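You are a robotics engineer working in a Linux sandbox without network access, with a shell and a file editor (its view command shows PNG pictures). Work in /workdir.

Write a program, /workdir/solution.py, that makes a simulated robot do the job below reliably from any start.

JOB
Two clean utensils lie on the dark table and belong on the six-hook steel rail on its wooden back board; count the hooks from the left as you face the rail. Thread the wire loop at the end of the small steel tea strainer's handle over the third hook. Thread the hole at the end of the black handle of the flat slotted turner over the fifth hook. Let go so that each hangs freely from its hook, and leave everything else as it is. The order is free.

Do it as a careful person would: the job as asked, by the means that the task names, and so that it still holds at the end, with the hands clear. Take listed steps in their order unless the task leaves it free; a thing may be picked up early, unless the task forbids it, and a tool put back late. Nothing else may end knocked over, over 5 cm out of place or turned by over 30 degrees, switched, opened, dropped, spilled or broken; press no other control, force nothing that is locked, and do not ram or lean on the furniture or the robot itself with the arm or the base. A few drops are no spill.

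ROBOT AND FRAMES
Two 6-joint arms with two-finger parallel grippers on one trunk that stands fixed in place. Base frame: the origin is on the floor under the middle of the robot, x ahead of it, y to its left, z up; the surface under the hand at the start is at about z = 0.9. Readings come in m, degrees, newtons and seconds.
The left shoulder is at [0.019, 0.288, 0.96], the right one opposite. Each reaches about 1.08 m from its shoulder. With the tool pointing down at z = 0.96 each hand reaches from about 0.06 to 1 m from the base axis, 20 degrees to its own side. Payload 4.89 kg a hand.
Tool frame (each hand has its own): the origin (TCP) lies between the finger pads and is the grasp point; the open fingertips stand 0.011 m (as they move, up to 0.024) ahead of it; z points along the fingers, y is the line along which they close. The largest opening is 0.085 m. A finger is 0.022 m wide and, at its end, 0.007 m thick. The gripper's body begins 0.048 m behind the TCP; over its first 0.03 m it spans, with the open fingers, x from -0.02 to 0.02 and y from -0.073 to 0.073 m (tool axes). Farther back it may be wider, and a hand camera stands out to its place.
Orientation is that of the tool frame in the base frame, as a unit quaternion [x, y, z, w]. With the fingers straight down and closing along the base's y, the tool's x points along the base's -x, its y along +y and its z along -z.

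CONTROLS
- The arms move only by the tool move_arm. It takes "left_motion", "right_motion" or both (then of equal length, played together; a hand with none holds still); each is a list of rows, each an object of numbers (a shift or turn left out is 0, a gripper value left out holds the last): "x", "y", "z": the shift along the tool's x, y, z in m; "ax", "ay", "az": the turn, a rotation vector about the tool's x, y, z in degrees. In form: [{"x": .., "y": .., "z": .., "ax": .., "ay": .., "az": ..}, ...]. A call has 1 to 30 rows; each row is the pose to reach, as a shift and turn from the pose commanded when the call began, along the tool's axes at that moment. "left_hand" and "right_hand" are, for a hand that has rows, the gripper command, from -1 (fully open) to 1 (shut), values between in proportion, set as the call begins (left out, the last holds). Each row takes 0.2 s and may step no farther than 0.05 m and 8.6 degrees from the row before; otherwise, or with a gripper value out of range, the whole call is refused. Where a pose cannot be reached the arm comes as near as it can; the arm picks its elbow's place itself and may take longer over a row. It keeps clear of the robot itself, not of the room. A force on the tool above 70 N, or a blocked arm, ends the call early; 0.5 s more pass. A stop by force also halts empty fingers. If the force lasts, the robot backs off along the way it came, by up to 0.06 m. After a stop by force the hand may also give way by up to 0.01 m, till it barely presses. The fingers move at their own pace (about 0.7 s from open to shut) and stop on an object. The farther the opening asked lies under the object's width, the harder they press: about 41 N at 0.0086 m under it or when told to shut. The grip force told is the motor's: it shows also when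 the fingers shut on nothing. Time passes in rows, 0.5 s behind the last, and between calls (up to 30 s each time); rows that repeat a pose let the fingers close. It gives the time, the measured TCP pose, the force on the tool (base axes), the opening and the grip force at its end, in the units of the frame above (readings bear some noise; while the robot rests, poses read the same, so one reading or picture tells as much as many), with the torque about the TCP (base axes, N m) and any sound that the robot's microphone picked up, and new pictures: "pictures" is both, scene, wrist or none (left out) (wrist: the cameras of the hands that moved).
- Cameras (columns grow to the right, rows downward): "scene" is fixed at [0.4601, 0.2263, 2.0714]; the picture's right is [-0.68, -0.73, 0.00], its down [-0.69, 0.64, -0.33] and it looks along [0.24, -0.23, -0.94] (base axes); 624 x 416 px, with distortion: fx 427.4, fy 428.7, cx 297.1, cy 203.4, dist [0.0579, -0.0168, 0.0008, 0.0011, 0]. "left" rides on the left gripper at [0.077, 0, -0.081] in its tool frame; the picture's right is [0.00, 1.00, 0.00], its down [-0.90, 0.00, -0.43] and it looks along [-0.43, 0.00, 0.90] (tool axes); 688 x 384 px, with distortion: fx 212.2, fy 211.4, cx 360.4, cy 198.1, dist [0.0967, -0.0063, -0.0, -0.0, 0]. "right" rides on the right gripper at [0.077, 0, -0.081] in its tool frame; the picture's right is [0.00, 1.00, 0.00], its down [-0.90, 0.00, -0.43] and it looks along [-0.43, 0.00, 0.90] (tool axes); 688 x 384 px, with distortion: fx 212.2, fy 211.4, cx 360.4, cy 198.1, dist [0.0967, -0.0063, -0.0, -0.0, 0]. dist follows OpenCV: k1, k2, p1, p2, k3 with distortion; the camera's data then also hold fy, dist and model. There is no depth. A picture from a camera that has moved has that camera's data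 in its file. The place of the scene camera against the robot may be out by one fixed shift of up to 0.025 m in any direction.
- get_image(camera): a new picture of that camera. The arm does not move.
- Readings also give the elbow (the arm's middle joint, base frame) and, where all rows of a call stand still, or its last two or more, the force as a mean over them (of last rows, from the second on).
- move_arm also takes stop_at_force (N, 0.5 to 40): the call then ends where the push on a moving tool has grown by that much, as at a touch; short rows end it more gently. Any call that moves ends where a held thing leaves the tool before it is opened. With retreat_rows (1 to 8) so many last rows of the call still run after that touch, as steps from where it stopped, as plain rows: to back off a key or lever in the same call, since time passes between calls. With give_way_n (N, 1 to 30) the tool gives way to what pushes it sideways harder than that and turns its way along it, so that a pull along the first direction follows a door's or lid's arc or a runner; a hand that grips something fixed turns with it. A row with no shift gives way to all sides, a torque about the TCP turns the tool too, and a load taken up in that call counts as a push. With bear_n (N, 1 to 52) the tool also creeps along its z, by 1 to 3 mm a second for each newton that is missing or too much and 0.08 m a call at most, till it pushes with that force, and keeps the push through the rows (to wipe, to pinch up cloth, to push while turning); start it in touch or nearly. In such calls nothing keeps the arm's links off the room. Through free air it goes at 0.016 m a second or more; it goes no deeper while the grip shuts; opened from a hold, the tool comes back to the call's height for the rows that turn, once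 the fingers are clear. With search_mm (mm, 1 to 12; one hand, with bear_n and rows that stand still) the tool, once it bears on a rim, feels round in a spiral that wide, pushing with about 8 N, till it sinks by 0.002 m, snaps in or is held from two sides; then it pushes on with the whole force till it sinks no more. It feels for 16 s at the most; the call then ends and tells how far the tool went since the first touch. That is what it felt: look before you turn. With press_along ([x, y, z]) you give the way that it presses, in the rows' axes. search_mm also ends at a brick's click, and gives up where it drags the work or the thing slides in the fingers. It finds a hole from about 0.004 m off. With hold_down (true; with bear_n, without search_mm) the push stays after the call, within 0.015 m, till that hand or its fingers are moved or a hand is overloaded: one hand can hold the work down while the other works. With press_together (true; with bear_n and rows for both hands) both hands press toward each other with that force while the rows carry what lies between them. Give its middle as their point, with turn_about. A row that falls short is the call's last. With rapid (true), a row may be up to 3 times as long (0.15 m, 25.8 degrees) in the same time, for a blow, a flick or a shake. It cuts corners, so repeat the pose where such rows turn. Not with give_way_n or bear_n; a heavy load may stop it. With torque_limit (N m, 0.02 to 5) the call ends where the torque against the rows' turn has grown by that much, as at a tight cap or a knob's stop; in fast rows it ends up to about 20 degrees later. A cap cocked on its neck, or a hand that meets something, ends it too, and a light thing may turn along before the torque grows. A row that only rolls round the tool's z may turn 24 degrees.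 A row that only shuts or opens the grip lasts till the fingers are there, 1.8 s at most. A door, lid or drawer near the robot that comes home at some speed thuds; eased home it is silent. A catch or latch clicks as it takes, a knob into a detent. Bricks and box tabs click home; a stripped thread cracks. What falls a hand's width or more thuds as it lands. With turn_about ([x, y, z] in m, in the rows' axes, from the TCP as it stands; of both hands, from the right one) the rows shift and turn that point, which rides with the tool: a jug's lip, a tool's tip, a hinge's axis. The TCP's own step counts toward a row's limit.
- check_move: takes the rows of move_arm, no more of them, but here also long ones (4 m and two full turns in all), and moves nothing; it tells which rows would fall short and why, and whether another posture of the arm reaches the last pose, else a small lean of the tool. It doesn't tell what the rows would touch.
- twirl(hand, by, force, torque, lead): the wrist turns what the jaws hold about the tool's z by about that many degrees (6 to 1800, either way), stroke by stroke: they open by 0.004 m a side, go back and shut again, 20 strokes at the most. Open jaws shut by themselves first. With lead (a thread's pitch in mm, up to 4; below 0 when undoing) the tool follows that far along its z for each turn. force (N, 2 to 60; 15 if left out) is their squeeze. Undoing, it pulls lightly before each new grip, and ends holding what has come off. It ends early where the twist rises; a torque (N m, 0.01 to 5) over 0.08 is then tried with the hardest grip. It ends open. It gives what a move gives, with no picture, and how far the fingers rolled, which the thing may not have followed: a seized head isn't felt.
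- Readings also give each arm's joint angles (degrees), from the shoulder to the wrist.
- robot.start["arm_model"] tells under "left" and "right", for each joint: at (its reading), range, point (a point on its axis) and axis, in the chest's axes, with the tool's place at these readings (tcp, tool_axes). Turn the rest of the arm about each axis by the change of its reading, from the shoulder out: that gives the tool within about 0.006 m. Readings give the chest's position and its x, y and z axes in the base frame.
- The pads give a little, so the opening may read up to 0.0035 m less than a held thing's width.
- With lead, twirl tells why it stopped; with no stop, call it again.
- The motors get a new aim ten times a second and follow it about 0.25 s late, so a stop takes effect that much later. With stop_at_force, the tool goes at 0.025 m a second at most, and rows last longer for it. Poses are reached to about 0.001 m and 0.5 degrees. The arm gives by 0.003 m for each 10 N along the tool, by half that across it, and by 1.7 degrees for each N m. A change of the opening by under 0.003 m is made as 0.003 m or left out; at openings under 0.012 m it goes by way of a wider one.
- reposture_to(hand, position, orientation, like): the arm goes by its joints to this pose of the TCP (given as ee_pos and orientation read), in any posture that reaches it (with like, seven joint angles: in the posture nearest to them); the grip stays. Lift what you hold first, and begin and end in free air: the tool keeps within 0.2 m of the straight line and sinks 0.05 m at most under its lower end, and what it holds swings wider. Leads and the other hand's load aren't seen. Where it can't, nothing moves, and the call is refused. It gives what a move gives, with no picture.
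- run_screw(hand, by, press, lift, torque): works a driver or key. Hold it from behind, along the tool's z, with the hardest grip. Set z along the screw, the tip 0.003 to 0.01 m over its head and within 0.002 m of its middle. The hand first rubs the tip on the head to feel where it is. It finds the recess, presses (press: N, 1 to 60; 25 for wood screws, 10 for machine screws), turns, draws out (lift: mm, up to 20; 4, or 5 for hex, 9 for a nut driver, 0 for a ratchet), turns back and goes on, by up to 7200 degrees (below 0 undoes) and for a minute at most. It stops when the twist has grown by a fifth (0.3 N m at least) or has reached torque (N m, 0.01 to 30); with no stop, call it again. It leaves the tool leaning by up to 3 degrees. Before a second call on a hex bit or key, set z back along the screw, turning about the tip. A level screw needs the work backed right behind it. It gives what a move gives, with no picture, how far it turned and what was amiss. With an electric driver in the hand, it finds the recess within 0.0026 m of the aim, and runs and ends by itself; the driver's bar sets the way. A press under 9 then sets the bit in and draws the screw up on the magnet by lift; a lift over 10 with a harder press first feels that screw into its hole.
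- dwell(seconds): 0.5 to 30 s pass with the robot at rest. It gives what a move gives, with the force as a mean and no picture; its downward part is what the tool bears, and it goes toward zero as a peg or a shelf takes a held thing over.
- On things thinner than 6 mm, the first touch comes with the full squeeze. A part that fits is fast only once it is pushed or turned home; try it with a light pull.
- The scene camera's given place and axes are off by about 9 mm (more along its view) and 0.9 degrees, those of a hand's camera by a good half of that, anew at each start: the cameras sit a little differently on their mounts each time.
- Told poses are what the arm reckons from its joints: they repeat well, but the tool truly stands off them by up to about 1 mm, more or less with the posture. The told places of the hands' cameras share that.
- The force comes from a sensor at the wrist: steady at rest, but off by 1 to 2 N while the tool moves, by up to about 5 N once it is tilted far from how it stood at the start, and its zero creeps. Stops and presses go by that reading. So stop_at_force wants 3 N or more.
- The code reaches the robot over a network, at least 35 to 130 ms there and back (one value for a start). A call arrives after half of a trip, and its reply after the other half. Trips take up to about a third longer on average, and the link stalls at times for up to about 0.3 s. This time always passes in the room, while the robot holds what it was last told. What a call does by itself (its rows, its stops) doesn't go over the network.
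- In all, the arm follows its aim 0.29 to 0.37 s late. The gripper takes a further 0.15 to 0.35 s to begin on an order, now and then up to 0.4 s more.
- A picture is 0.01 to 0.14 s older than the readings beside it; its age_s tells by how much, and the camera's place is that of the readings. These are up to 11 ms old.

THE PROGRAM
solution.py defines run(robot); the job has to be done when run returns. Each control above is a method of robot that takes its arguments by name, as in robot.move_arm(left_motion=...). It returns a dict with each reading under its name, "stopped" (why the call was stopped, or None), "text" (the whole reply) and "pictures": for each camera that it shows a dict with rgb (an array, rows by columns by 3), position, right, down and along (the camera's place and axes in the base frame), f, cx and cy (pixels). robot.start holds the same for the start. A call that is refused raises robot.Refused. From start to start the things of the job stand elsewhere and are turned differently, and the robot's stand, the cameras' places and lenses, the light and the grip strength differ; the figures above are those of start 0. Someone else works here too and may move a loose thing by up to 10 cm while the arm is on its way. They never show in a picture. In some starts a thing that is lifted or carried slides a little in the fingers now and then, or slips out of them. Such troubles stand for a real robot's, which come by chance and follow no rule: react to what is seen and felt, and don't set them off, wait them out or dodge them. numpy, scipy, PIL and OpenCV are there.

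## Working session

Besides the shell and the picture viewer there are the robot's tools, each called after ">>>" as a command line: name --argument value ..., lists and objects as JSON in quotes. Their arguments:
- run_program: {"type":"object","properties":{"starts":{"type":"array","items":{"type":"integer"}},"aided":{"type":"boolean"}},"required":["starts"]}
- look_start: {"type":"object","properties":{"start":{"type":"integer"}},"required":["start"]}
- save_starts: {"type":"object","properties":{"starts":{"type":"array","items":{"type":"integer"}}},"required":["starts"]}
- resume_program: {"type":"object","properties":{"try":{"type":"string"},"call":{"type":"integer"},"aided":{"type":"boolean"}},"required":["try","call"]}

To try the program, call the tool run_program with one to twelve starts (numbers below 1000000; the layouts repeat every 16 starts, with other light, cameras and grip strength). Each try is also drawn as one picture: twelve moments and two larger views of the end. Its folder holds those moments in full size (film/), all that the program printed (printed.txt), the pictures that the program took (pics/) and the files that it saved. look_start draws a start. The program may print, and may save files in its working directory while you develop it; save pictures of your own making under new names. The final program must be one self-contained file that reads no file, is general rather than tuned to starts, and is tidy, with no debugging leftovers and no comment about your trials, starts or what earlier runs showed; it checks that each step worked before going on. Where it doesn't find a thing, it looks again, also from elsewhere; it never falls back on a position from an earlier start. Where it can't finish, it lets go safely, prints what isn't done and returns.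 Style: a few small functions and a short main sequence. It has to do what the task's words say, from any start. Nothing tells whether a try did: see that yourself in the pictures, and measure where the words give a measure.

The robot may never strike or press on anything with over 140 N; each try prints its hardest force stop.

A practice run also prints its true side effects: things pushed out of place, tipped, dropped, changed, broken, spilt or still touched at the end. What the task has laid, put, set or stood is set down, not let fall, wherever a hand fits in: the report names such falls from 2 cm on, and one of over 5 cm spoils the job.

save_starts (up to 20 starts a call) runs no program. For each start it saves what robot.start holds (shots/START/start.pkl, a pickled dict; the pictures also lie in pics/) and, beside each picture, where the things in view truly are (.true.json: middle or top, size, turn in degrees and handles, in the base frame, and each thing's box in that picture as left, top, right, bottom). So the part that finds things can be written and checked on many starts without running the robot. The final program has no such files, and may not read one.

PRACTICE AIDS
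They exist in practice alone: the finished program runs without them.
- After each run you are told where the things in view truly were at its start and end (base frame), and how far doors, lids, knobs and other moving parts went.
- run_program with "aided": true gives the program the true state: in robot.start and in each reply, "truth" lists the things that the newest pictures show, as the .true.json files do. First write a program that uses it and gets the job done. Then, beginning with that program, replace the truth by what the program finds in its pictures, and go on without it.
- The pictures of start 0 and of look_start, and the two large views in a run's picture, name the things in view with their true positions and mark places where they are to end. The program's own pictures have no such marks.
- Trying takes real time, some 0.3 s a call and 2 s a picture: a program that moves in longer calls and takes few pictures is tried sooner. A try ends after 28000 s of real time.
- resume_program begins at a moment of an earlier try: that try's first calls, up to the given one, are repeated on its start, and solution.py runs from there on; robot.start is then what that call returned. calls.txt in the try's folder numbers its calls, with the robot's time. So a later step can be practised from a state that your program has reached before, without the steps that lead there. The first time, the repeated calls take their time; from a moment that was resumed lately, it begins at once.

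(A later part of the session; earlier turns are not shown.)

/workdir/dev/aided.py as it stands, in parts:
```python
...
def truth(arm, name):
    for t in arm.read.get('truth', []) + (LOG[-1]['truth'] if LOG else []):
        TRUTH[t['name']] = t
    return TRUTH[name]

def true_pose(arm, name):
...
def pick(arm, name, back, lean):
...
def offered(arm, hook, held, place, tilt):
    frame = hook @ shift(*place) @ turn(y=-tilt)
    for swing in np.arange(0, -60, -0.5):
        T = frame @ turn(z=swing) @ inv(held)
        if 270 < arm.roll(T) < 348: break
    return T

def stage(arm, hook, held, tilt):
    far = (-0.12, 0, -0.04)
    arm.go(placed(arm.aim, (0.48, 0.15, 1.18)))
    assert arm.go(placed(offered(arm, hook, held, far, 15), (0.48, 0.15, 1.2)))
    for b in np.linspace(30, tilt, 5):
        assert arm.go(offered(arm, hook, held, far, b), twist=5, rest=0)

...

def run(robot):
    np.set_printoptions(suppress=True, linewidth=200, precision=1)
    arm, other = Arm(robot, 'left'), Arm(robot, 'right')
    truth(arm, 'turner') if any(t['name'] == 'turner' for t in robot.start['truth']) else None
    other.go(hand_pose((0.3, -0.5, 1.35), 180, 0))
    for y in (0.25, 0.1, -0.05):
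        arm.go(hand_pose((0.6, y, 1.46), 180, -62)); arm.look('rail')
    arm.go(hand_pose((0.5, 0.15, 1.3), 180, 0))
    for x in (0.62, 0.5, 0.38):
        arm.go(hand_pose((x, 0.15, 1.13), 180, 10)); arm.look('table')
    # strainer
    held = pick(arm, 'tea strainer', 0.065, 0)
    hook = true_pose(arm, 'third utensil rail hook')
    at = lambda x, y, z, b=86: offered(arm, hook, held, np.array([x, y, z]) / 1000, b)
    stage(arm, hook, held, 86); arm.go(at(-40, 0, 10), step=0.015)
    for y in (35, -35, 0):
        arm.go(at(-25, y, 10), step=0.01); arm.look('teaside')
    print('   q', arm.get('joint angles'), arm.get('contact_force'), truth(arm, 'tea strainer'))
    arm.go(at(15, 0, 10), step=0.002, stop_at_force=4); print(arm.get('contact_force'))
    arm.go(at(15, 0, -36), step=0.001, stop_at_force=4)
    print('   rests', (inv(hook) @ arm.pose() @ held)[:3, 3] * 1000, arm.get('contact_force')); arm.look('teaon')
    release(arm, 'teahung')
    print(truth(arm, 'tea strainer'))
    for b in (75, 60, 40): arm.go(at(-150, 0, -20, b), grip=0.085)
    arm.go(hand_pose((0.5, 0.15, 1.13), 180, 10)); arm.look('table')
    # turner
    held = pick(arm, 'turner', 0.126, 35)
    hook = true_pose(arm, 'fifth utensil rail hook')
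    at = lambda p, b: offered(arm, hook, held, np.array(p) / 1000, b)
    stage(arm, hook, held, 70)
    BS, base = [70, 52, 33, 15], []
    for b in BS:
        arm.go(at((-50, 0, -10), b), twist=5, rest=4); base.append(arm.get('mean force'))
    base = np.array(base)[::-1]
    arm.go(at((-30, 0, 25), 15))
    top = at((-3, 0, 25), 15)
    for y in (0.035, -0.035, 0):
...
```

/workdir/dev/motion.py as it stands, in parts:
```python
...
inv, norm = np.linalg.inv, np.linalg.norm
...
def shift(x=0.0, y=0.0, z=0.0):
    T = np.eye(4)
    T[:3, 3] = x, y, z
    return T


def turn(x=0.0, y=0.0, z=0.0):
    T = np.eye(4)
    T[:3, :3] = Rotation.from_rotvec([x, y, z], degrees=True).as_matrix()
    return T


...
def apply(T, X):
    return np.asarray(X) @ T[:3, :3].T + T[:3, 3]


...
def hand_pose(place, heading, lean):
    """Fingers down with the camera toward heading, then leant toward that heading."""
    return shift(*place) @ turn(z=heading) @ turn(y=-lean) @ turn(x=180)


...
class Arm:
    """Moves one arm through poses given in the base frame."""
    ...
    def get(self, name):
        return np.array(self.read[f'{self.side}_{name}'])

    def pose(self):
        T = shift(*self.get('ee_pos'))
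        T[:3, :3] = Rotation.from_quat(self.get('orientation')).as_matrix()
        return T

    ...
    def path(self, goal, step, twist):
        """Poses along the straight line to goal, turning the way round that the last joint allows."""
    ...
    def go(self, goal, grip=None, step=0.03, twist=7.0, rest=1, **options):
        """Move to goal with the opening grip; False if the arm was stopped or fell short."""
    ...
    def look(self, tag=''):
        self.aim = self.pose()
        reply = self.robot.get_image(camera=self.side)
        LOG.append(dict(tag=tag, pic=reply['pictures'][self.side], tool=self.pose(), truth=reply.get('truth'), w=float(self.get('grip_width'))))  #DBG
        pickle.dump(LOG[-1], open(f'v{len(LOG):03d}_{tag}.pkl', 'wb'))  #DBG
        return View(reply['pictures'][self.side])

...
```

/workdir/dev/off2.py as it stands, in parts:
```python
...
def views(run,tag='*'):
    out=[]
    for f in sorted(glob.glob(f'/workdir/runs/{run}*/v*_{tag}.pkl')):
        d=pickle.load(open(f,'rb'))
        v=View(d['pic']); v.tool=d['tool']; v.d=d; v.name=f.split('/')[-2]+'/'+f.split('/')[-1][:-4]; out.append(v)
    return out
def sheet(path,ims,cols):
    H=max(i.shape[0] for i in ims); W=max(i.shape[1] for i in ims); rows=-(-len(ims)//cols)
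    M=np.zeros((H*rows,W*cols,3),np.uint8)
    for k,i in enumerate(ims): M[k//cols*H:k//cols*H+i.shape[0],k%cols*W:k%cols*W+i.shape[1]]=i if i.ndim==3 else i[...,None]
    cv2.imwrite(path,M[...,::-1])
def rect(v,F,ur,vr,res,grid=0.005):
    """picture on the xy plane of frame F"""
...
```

View /workdir/view/a.png

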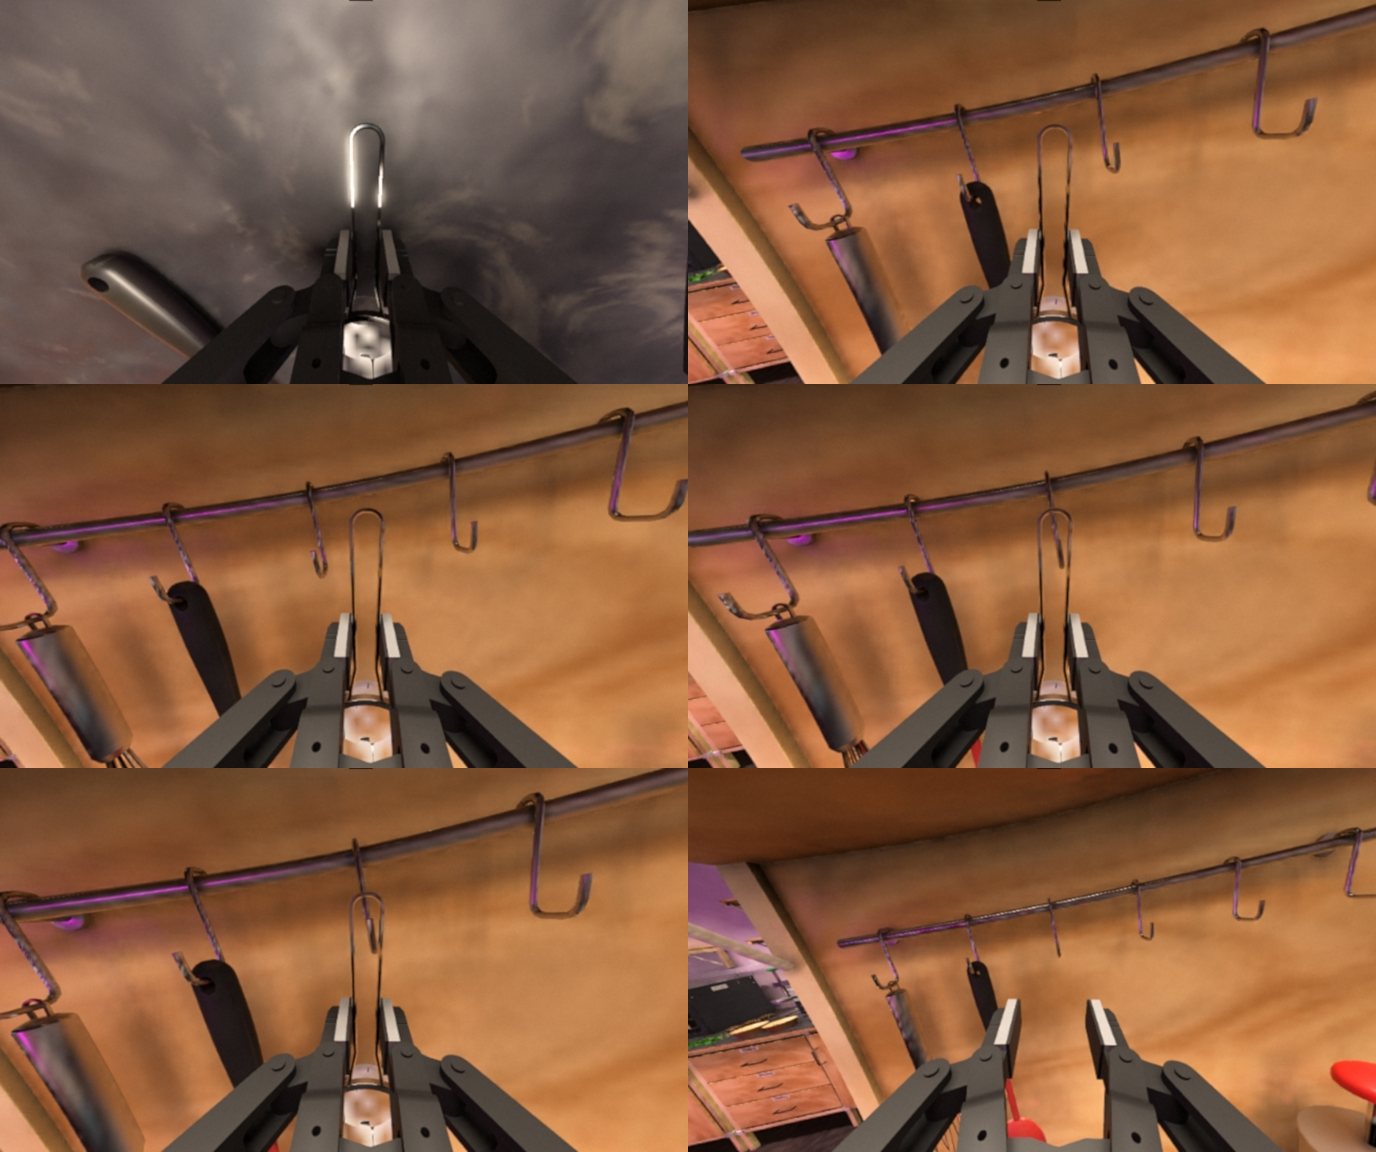

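```bash
cd /workdir; python3 - <<'EOF'
s=open('dev/aided.py').read()
s=s[:s.index("def run(")]+'''
def run(robot):
    np.set_printoptions(suppress=True, linewidth=200, precision=1)
    arm, other = Arm(robot, 'left'), Arm(robot, 'right')
    truth(arm, 'turner')
    other.go(hand_pose((0.3, -0.5, 1.35), 180, 0))
    arm.go(hand_pose((0.5, 0.15, 1.13), 180, 10)); arm.look('table')
    held = pick(arm, 'tea strainer', 0.065, 0)
    hook = true_pose(arm, 'third utensil rail hook')
    stage(arm, hook, held, 40)
    E = offered(arm, hook, held, (0, 0, 0), 40) @ held
    at = lambda u, v, n: E @ shift(u / 1000, v / 1000, n / 1000) @ inv(held)
    def probe(tag, p, q):
        arm.go(at(*p), step=0.002, rest=3, stop_at_force=12)
        f0 = arm.get('contact_force')
        ok = arm.go(at(*q), step=0.0007, stop_at_force=4)
        print(tag, p, q, 'free' if ok else 'STOP', 'tip in eye frame', apply(inv(arm.pose() @ held), hook[:3, 3]) * 1000, (arm.get('contact_force') - f0) @ E[:3, :3])
        if tag == 'along': arm.look('probe')
        arm.go(at(*p), step=0.002, stop_at_force=12)
    arm.go(at(-40, 0, 12))
    probe('down', (0, 0, 12), (0, 0, -6))
    probe('end', (0, 0, -4), (-12, 0, -4))
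    probe('side', (0, 0, -4), (0, 12, -4))
    probe('side', (0, 0, -4), (0, -12, -4))
    probe('along', (0, 0, -4), (20, 0, -4))
    arm.go(at(0, 0, 10), step=0.002)
    probe('down', (15, 0, 10), (15, 0, -5))
    probe('down', (22, 0, 10), (22, 0, -5))
'''
open('dev/exp2.py','w').write(s)
EOF
cat dev/motion.py dev/exp2.py > solution.py
```

```text
(no output)
```

>>> run_program --starts '[0]' --aided true

```text
start 0: the program ran to its end; ended at 92 s after 44 calls; force stops 0; side effects: tea strainer is still touched; picture: runs/018_start0/film.png
truly, at the start (base frame, m): tea strainer middle [0.435, 0.083, 0.924], turned 61.0 degrees; third utensil rail hook top [0.874, 0.129, 1.365], turned -92.0 degrees; turner middle [0.569, 0.161, 0.91], turned 88.0 degrees; fifth utensil rail hook top [0.866, -0.071, 1.365], turned -92.0 degrees
truly, at the end (base frame, m): tea strainer middle [0.806, 0.151, 1.349], turned 149.0 degrees; third utensil rail hook top [0.874, 0.129, 1.365], turned -92.0 degrees; turner middle [0.569, 0.161, 0.91], turned 88.0 degrees; fifth utensil rail hook top [0.866, -0.071, 1.365], turned -92.0 degrees; slotted spoon middle [0.879, 0.229, 1.207], turned 170.0 degrees; hemp rusk middle [0.865, 0.139, 1.566], turned -154.0 degrees; topping jar middle [0.866, 0.14, 1.581], turned -92.0 degrees; hemp rusk middle [0.868, 0.141, 1.583], turned 180.0 degrees; whisk middle [0.883, 0.322, 1.222], turned 90.0 degrees; topping jar clasp middle [0.82, 0.142, 1.621], turned to 0.0 degrees (shut 0.0, open 100.0); flax rusk middle [0.858, -0.03, 1.549], turned -57.0 degrees; sesame rusk middle [0.87, 0.311, 1.566], turned -31.0 degrees; flax rusk middle [0.86, -0.026, 1.566], turned -40.0 degrees; topping jar middle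 [0.869, 0.31, 1.581], turned -92.0 degrees; topping jar lid middle [0.866, 0.14, 1.633], turned to -0.0 degrees (shut 0.0, open 125.0); topping jar middle [0.857, -0.029, 1.581], turned -92.0 degrees
truly, parts that move: dressing mixer head slides from 0 (shut) to 128 (open) mm: 0 at the start, 0 to 0 on the way, 0 at the end; napkins drawer slides from 0 (shut) to 334 (open) mm: -0 at the start, -0 to -0 on the way, -0 at the end; topping jar clasp turns from 0 (shut) to 100 (open) degrees: 0 at the start, 0 to 0 on the way, 0 at the end; topping jar lid turns from 0 (shut) to 125 (open) degrees: -0 at the start, -0 to -0 on the way, -0 at the end
 -8.1] [-0.  -0.2  0.1] [ 29.1   8.7   0.  114.4 123.1  90.2  90.1] [0.8 0.4 0.7] stopped in row 18 (left hand): the force on the tool changed by as much as was asked; the commanded pose now lies on the row's line, as far along as the tool got
   touch z 923.6 [0.8 0.4 0.7] 34.7
   shut z 926.4 [0.3 0.9 0.2] 17.5
down (0, 0, 12) (0, 0, -6) free tip in eye frame [ 0.8 -0.9  4.7] [0.4 0.7 0.1]
  ! 56.0 [ 9.6 -1.3  1.6] [ 0.2 -0.  -0.1] [ 10.8  19.2   0.   64.  136.5  93.  167.8] [ 0.7 -1.2 -2.9] stopped in row 6 (left hand): the force on the tool changed by as much as was asked; the commanded pose now lies on the row's line, as far along as the tool got
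end (0, 0, -4) (-12, 0, -4) STOP tip in eye frame [ 2.3 -1.4  3.3] [ 0.1 -0.1 -0.3]
  ! 61.6 [ 0.7  7.6 -0.9] [-0.2  0.2  0.3] [ 10.4  19.4   0.   63.4 136.2  92.1 167.1] [ 0.2 -3.  -3.2] stopped in row 11 (left hand): the force on the tool changed by as much as was asked; the commanded pose now lies on the row's line, as far along as the tool got
side (0, 0, -4) (0, 12, -4) STOP tip in eye frame [-0.4 -4.   2.8] [ 0.2 -1.9  0.1]
  ! 67.3 [-0.2 -7.7  0.9] [ 0.  -0.3 -0.8] [ 11.4  19.8   0.   63.3 136.1  93.3 168.8] [ 0.9 -0.2 -2.5] stopped in row 11 (left hand): the force on the tool changed by as much as was asked; the commanded pose now lies on the row's line, as far along as the tool got
side (0, 0, -4) (0, -12, -4) STOP tip in eye frame [0.1 3.4 5.3] [-0.1  0.7 -0.1]
  ! 72.0 [-17.2  -0.1  -4.7] [-0.   0.   0.7] [ 10.9  19.8   0.   62.9 136.   92.8 167.1] [-0.1 -0.8 -2.7] stopped in row 6 (left hand): the force on the tool changed by as much as was asked; the commanded pose now lies on the row's line, as far along as the tool got
along (0, 0, -4) (20, 0, -4) STOP tip in eye frame [-2.1  0.6  3.5] [-0.2  0.3  0.1]
  ! 82.5 [ 1.9  0.  -6.9] [-0.1  0.6 -0.3] [ 11.2  21.    0.   59.7 134.5  93.  168.2] [ 0.5 -1.1 -2.5] stopped in row 16 (left hand): the force on the tool changed by as much as was asked; the commanded pose now lies on the row's line, as far along as the tool got
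down (15, 0, 10) (15, 0, -5) STOP tip in eye frame [-15.3  -0.2  -2.7] [0.5 0.2 0.2]
  ! 89.9 [ 2.   0.3 -7.8] [ 0.2 -0.3  0.2] [ 11.5  22.2   0.   56.8 132.   93.5 167.9] [-0.6 -0.6 -2. ] stopped in row 16 (left hand): the force on the tool changed by as much as was asked; the commanded pose now lies on the row's line, as far along as the tool got
down (22, 0, 10) (22, 0, -5) STOP tip in eye frame [-22.    0.3  -2.8] [-0.3  0.2  1.4]
```

```bash
cd /workdir; grep -v '!' runs/018_start0/printed.txt | sed 's/  */ /g' | cut -c1-200
```

```text
tea strainer roll 270.14422898339586 270.14422898339586
 q6 89.9
 touch z 923.6 [0.8 0.4 0.7] 34.7
 shut z 926.4 [0.3 0.9 0.2] 17.5
down (0, 0, 12) (0, 0, -6) free tip in eye frame [ 0.8 -0.9 4.7] [0.4 0.7 0.1]
end (0, 0, -4) (-12, 0, -4) STOP tip in eye frame [ 2.3 -1.4 3.3] [ 0.1 -0.1 -0.3]
side (0, 0, -4) (0, 12, -4) STOP tip in eye frame [-0.4 -4. 2.8] [ 0.2 -1.9 0.1]
side (0, 0, -4) (0, -12, -4) STOP tip in eye frame [0.1 3.4 5.3] [-0.1 0.7 -0.1]
along (0, 0, -4) (20, 0, -4) STOP tip in eye frame [-2.1 0.6 3.5] [-0.2 0.3 0.1]
down (15, 0, 10) (15, 0, -5) STOP tip in eye frame [-15.3 -0.2 -2.7] [0.5 0.2 0.2]
down (22, 0, 10) (22, 0, -5) STOP tip in eye frame [-22. 0.3 -2.8] [-0.3 0.2 1.4]
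```

```bash
cd /workdir; python3 - <<'EOF'
import sys; sys.path.insert(0,'dev')
from off2 import *
vs=views('017')
sheet('view/a.png',[v.rgb for v in vs[:8]],2)
sheet('view/b.png',[v.rgb for v in vs[15:]],2)
EOF
```

```text
(no output)
```

View /workdir/view/a.png

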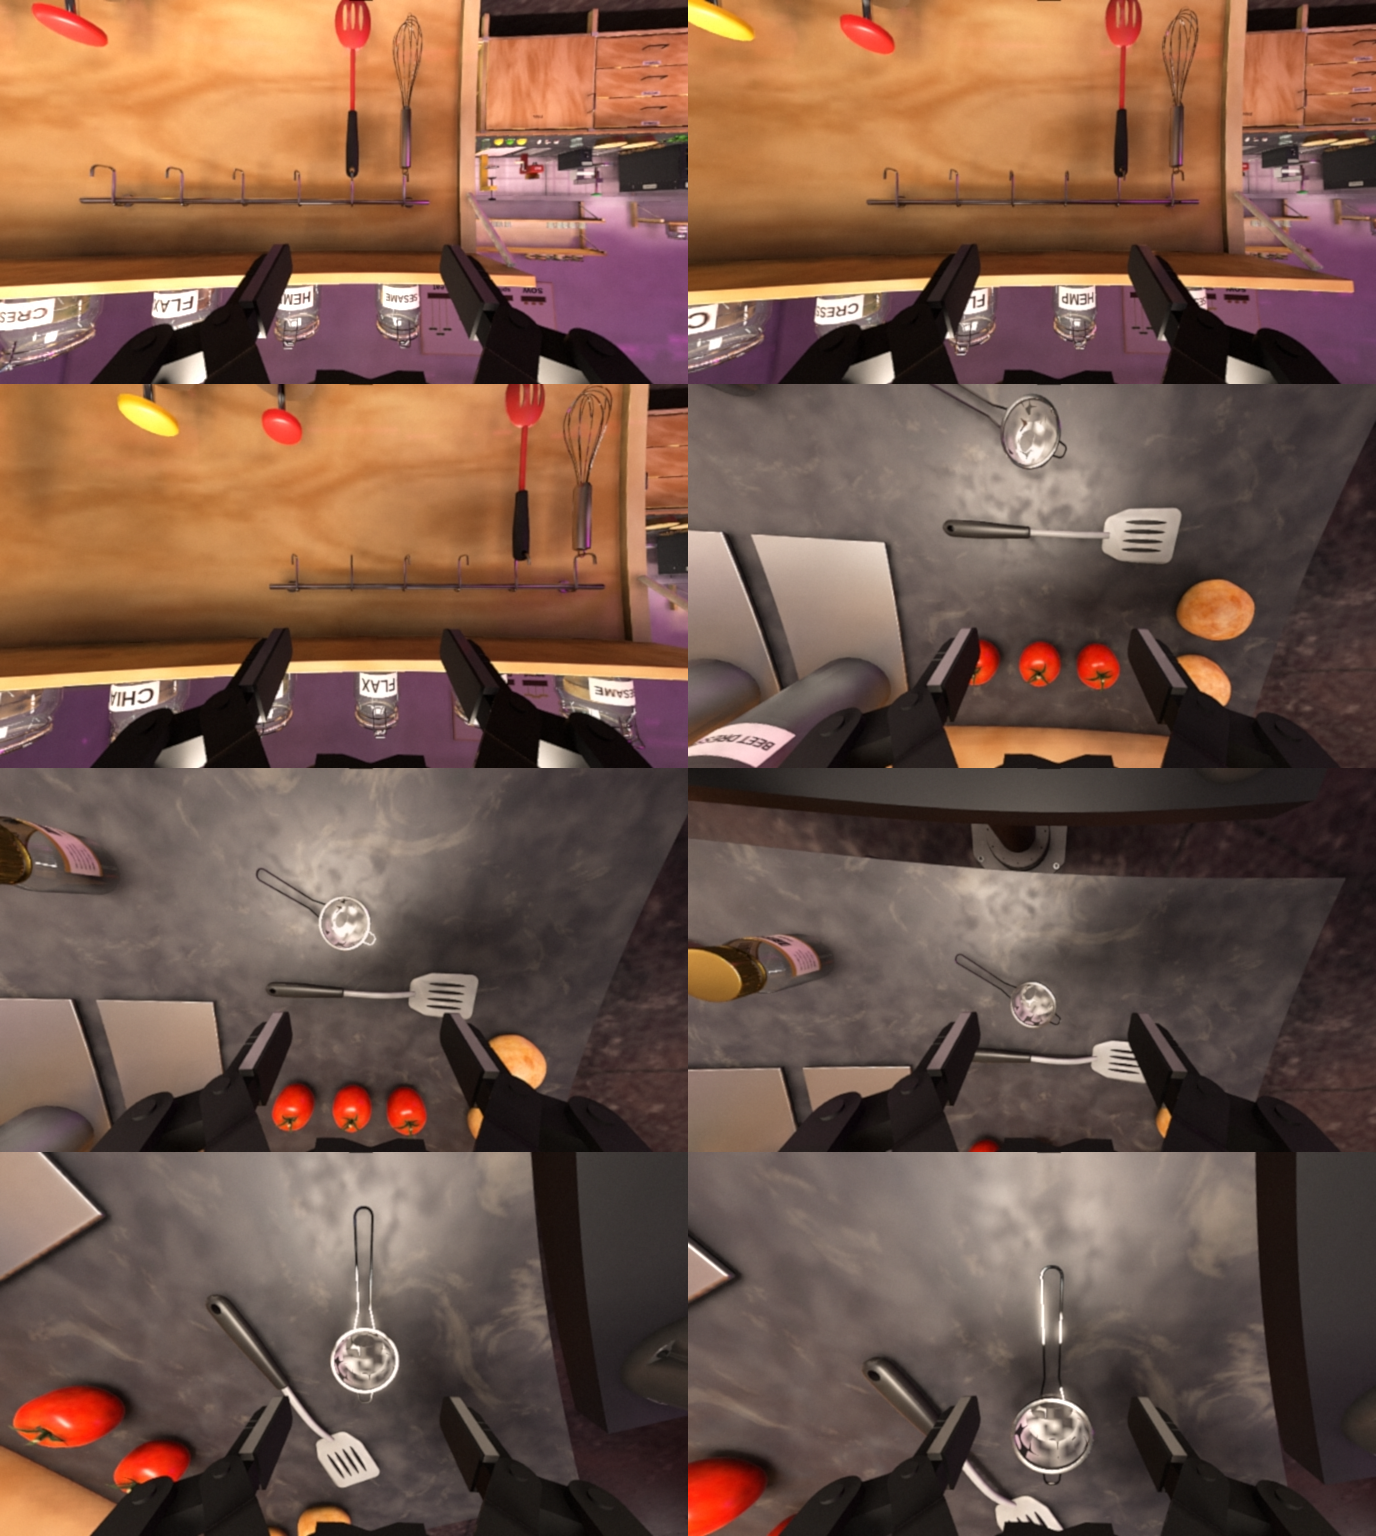

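View /workdir/view/b.png

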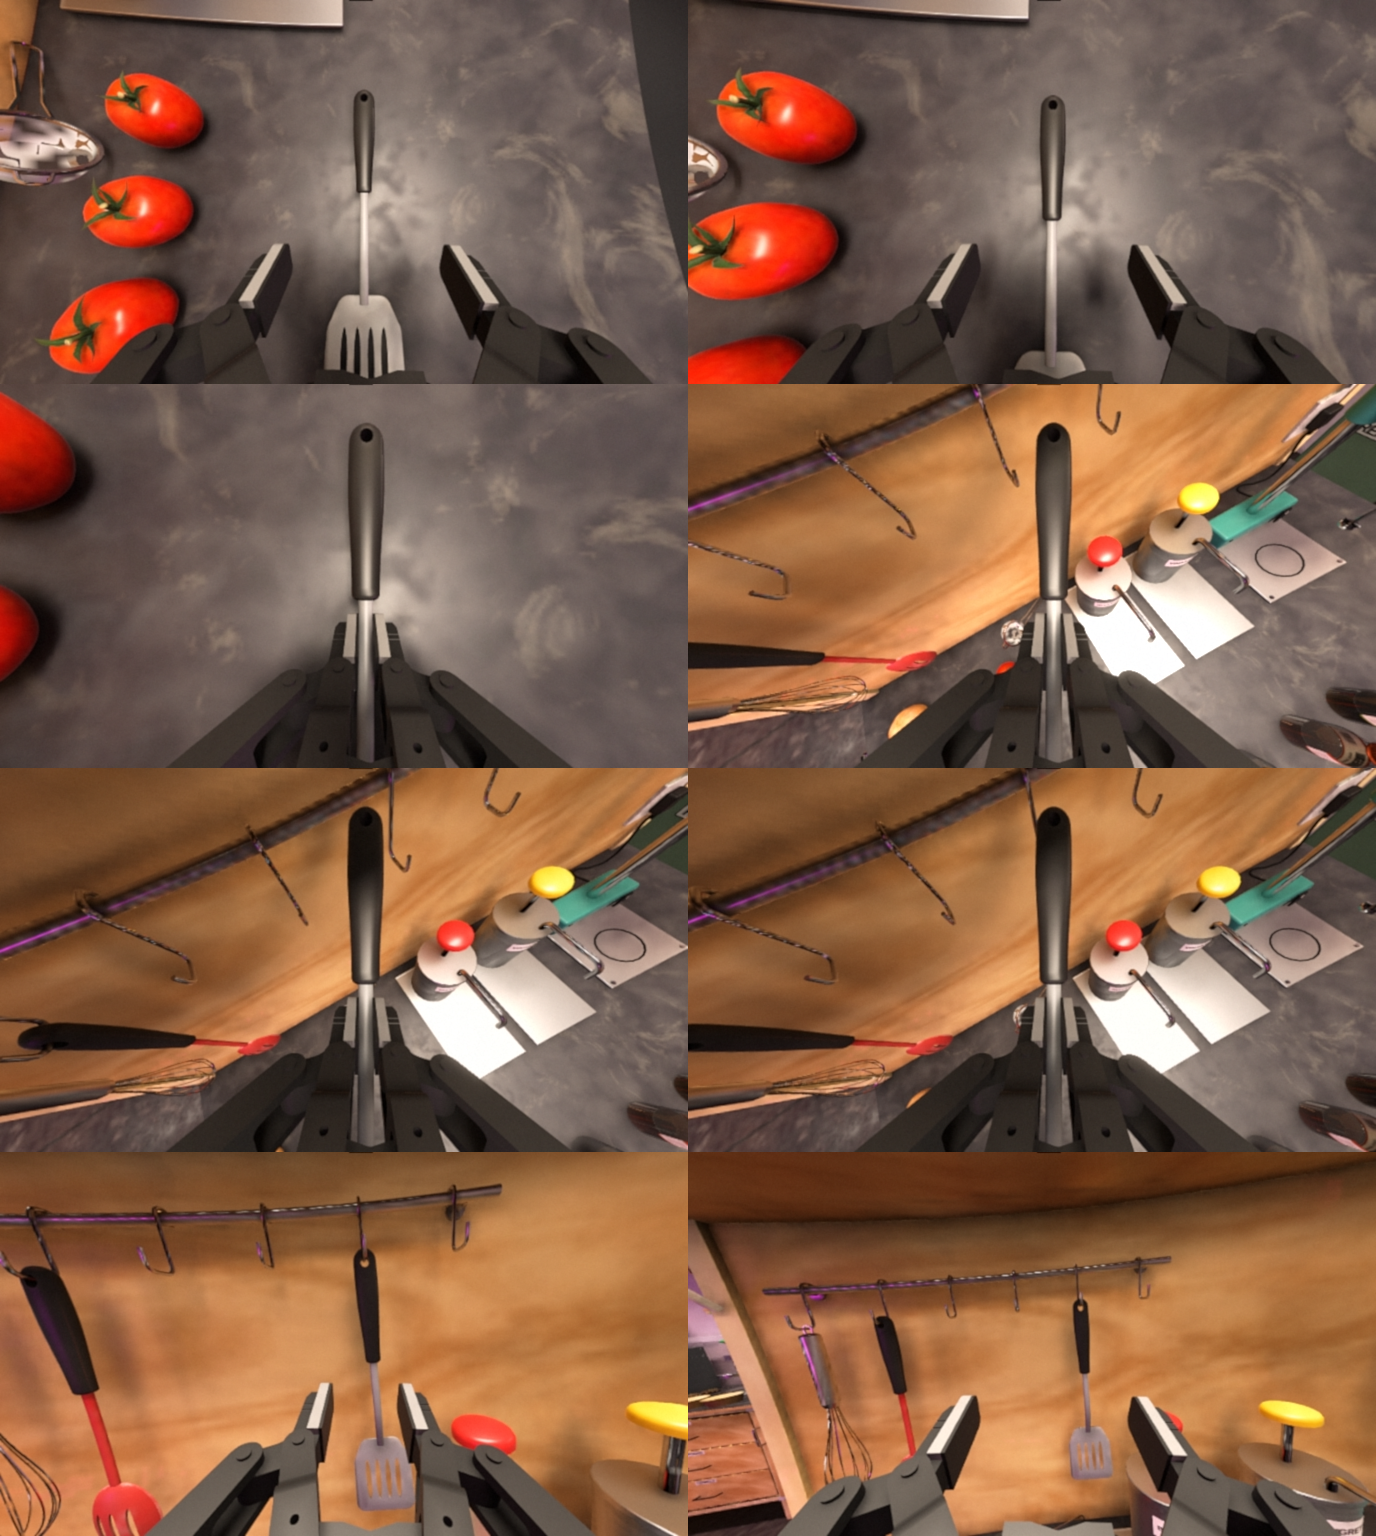

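```bash
cd /workdir; python3 - <<'EOF'
import sys; sys.path.insert(0,'dev')
from off2 import *
M=shift(-.0012,-.0057,-.0053)@turn(-.47,-.3,-.12)
vs=views('017')
for v in vs: v.pose=v.pose@M
eye=shift(0.569,0.161,0.909)@turn(z=267.8)@shift(0.1525)
ims=[rect(vs[i],eye,(-0.33,0.02),(-0.045,0.045),0.00025,0.01) for i in (3,4,6,15)]+[rect(vs[17],eye,(-0.15,0.025),(-0.02,0.02),0.000125,0.005)]
sheet('view/a.png',ims,1)
H=shift(0.866,-0.071,1.3825)@turn(z=-2.2)@shift(-0.016)
ims=[rect(vs[i],H@shift(y=y)@turn(x=90),(-0.015,0.08),(-0.03,0.06),0.0002,0.005) for i,y in ((9,0),(10,0.0),(12,0.1),(9,0.4),(18,0.2),(21,0.2))]
sheet('view/b.png',ims,3)
EOF
```

```text
(no output)
```

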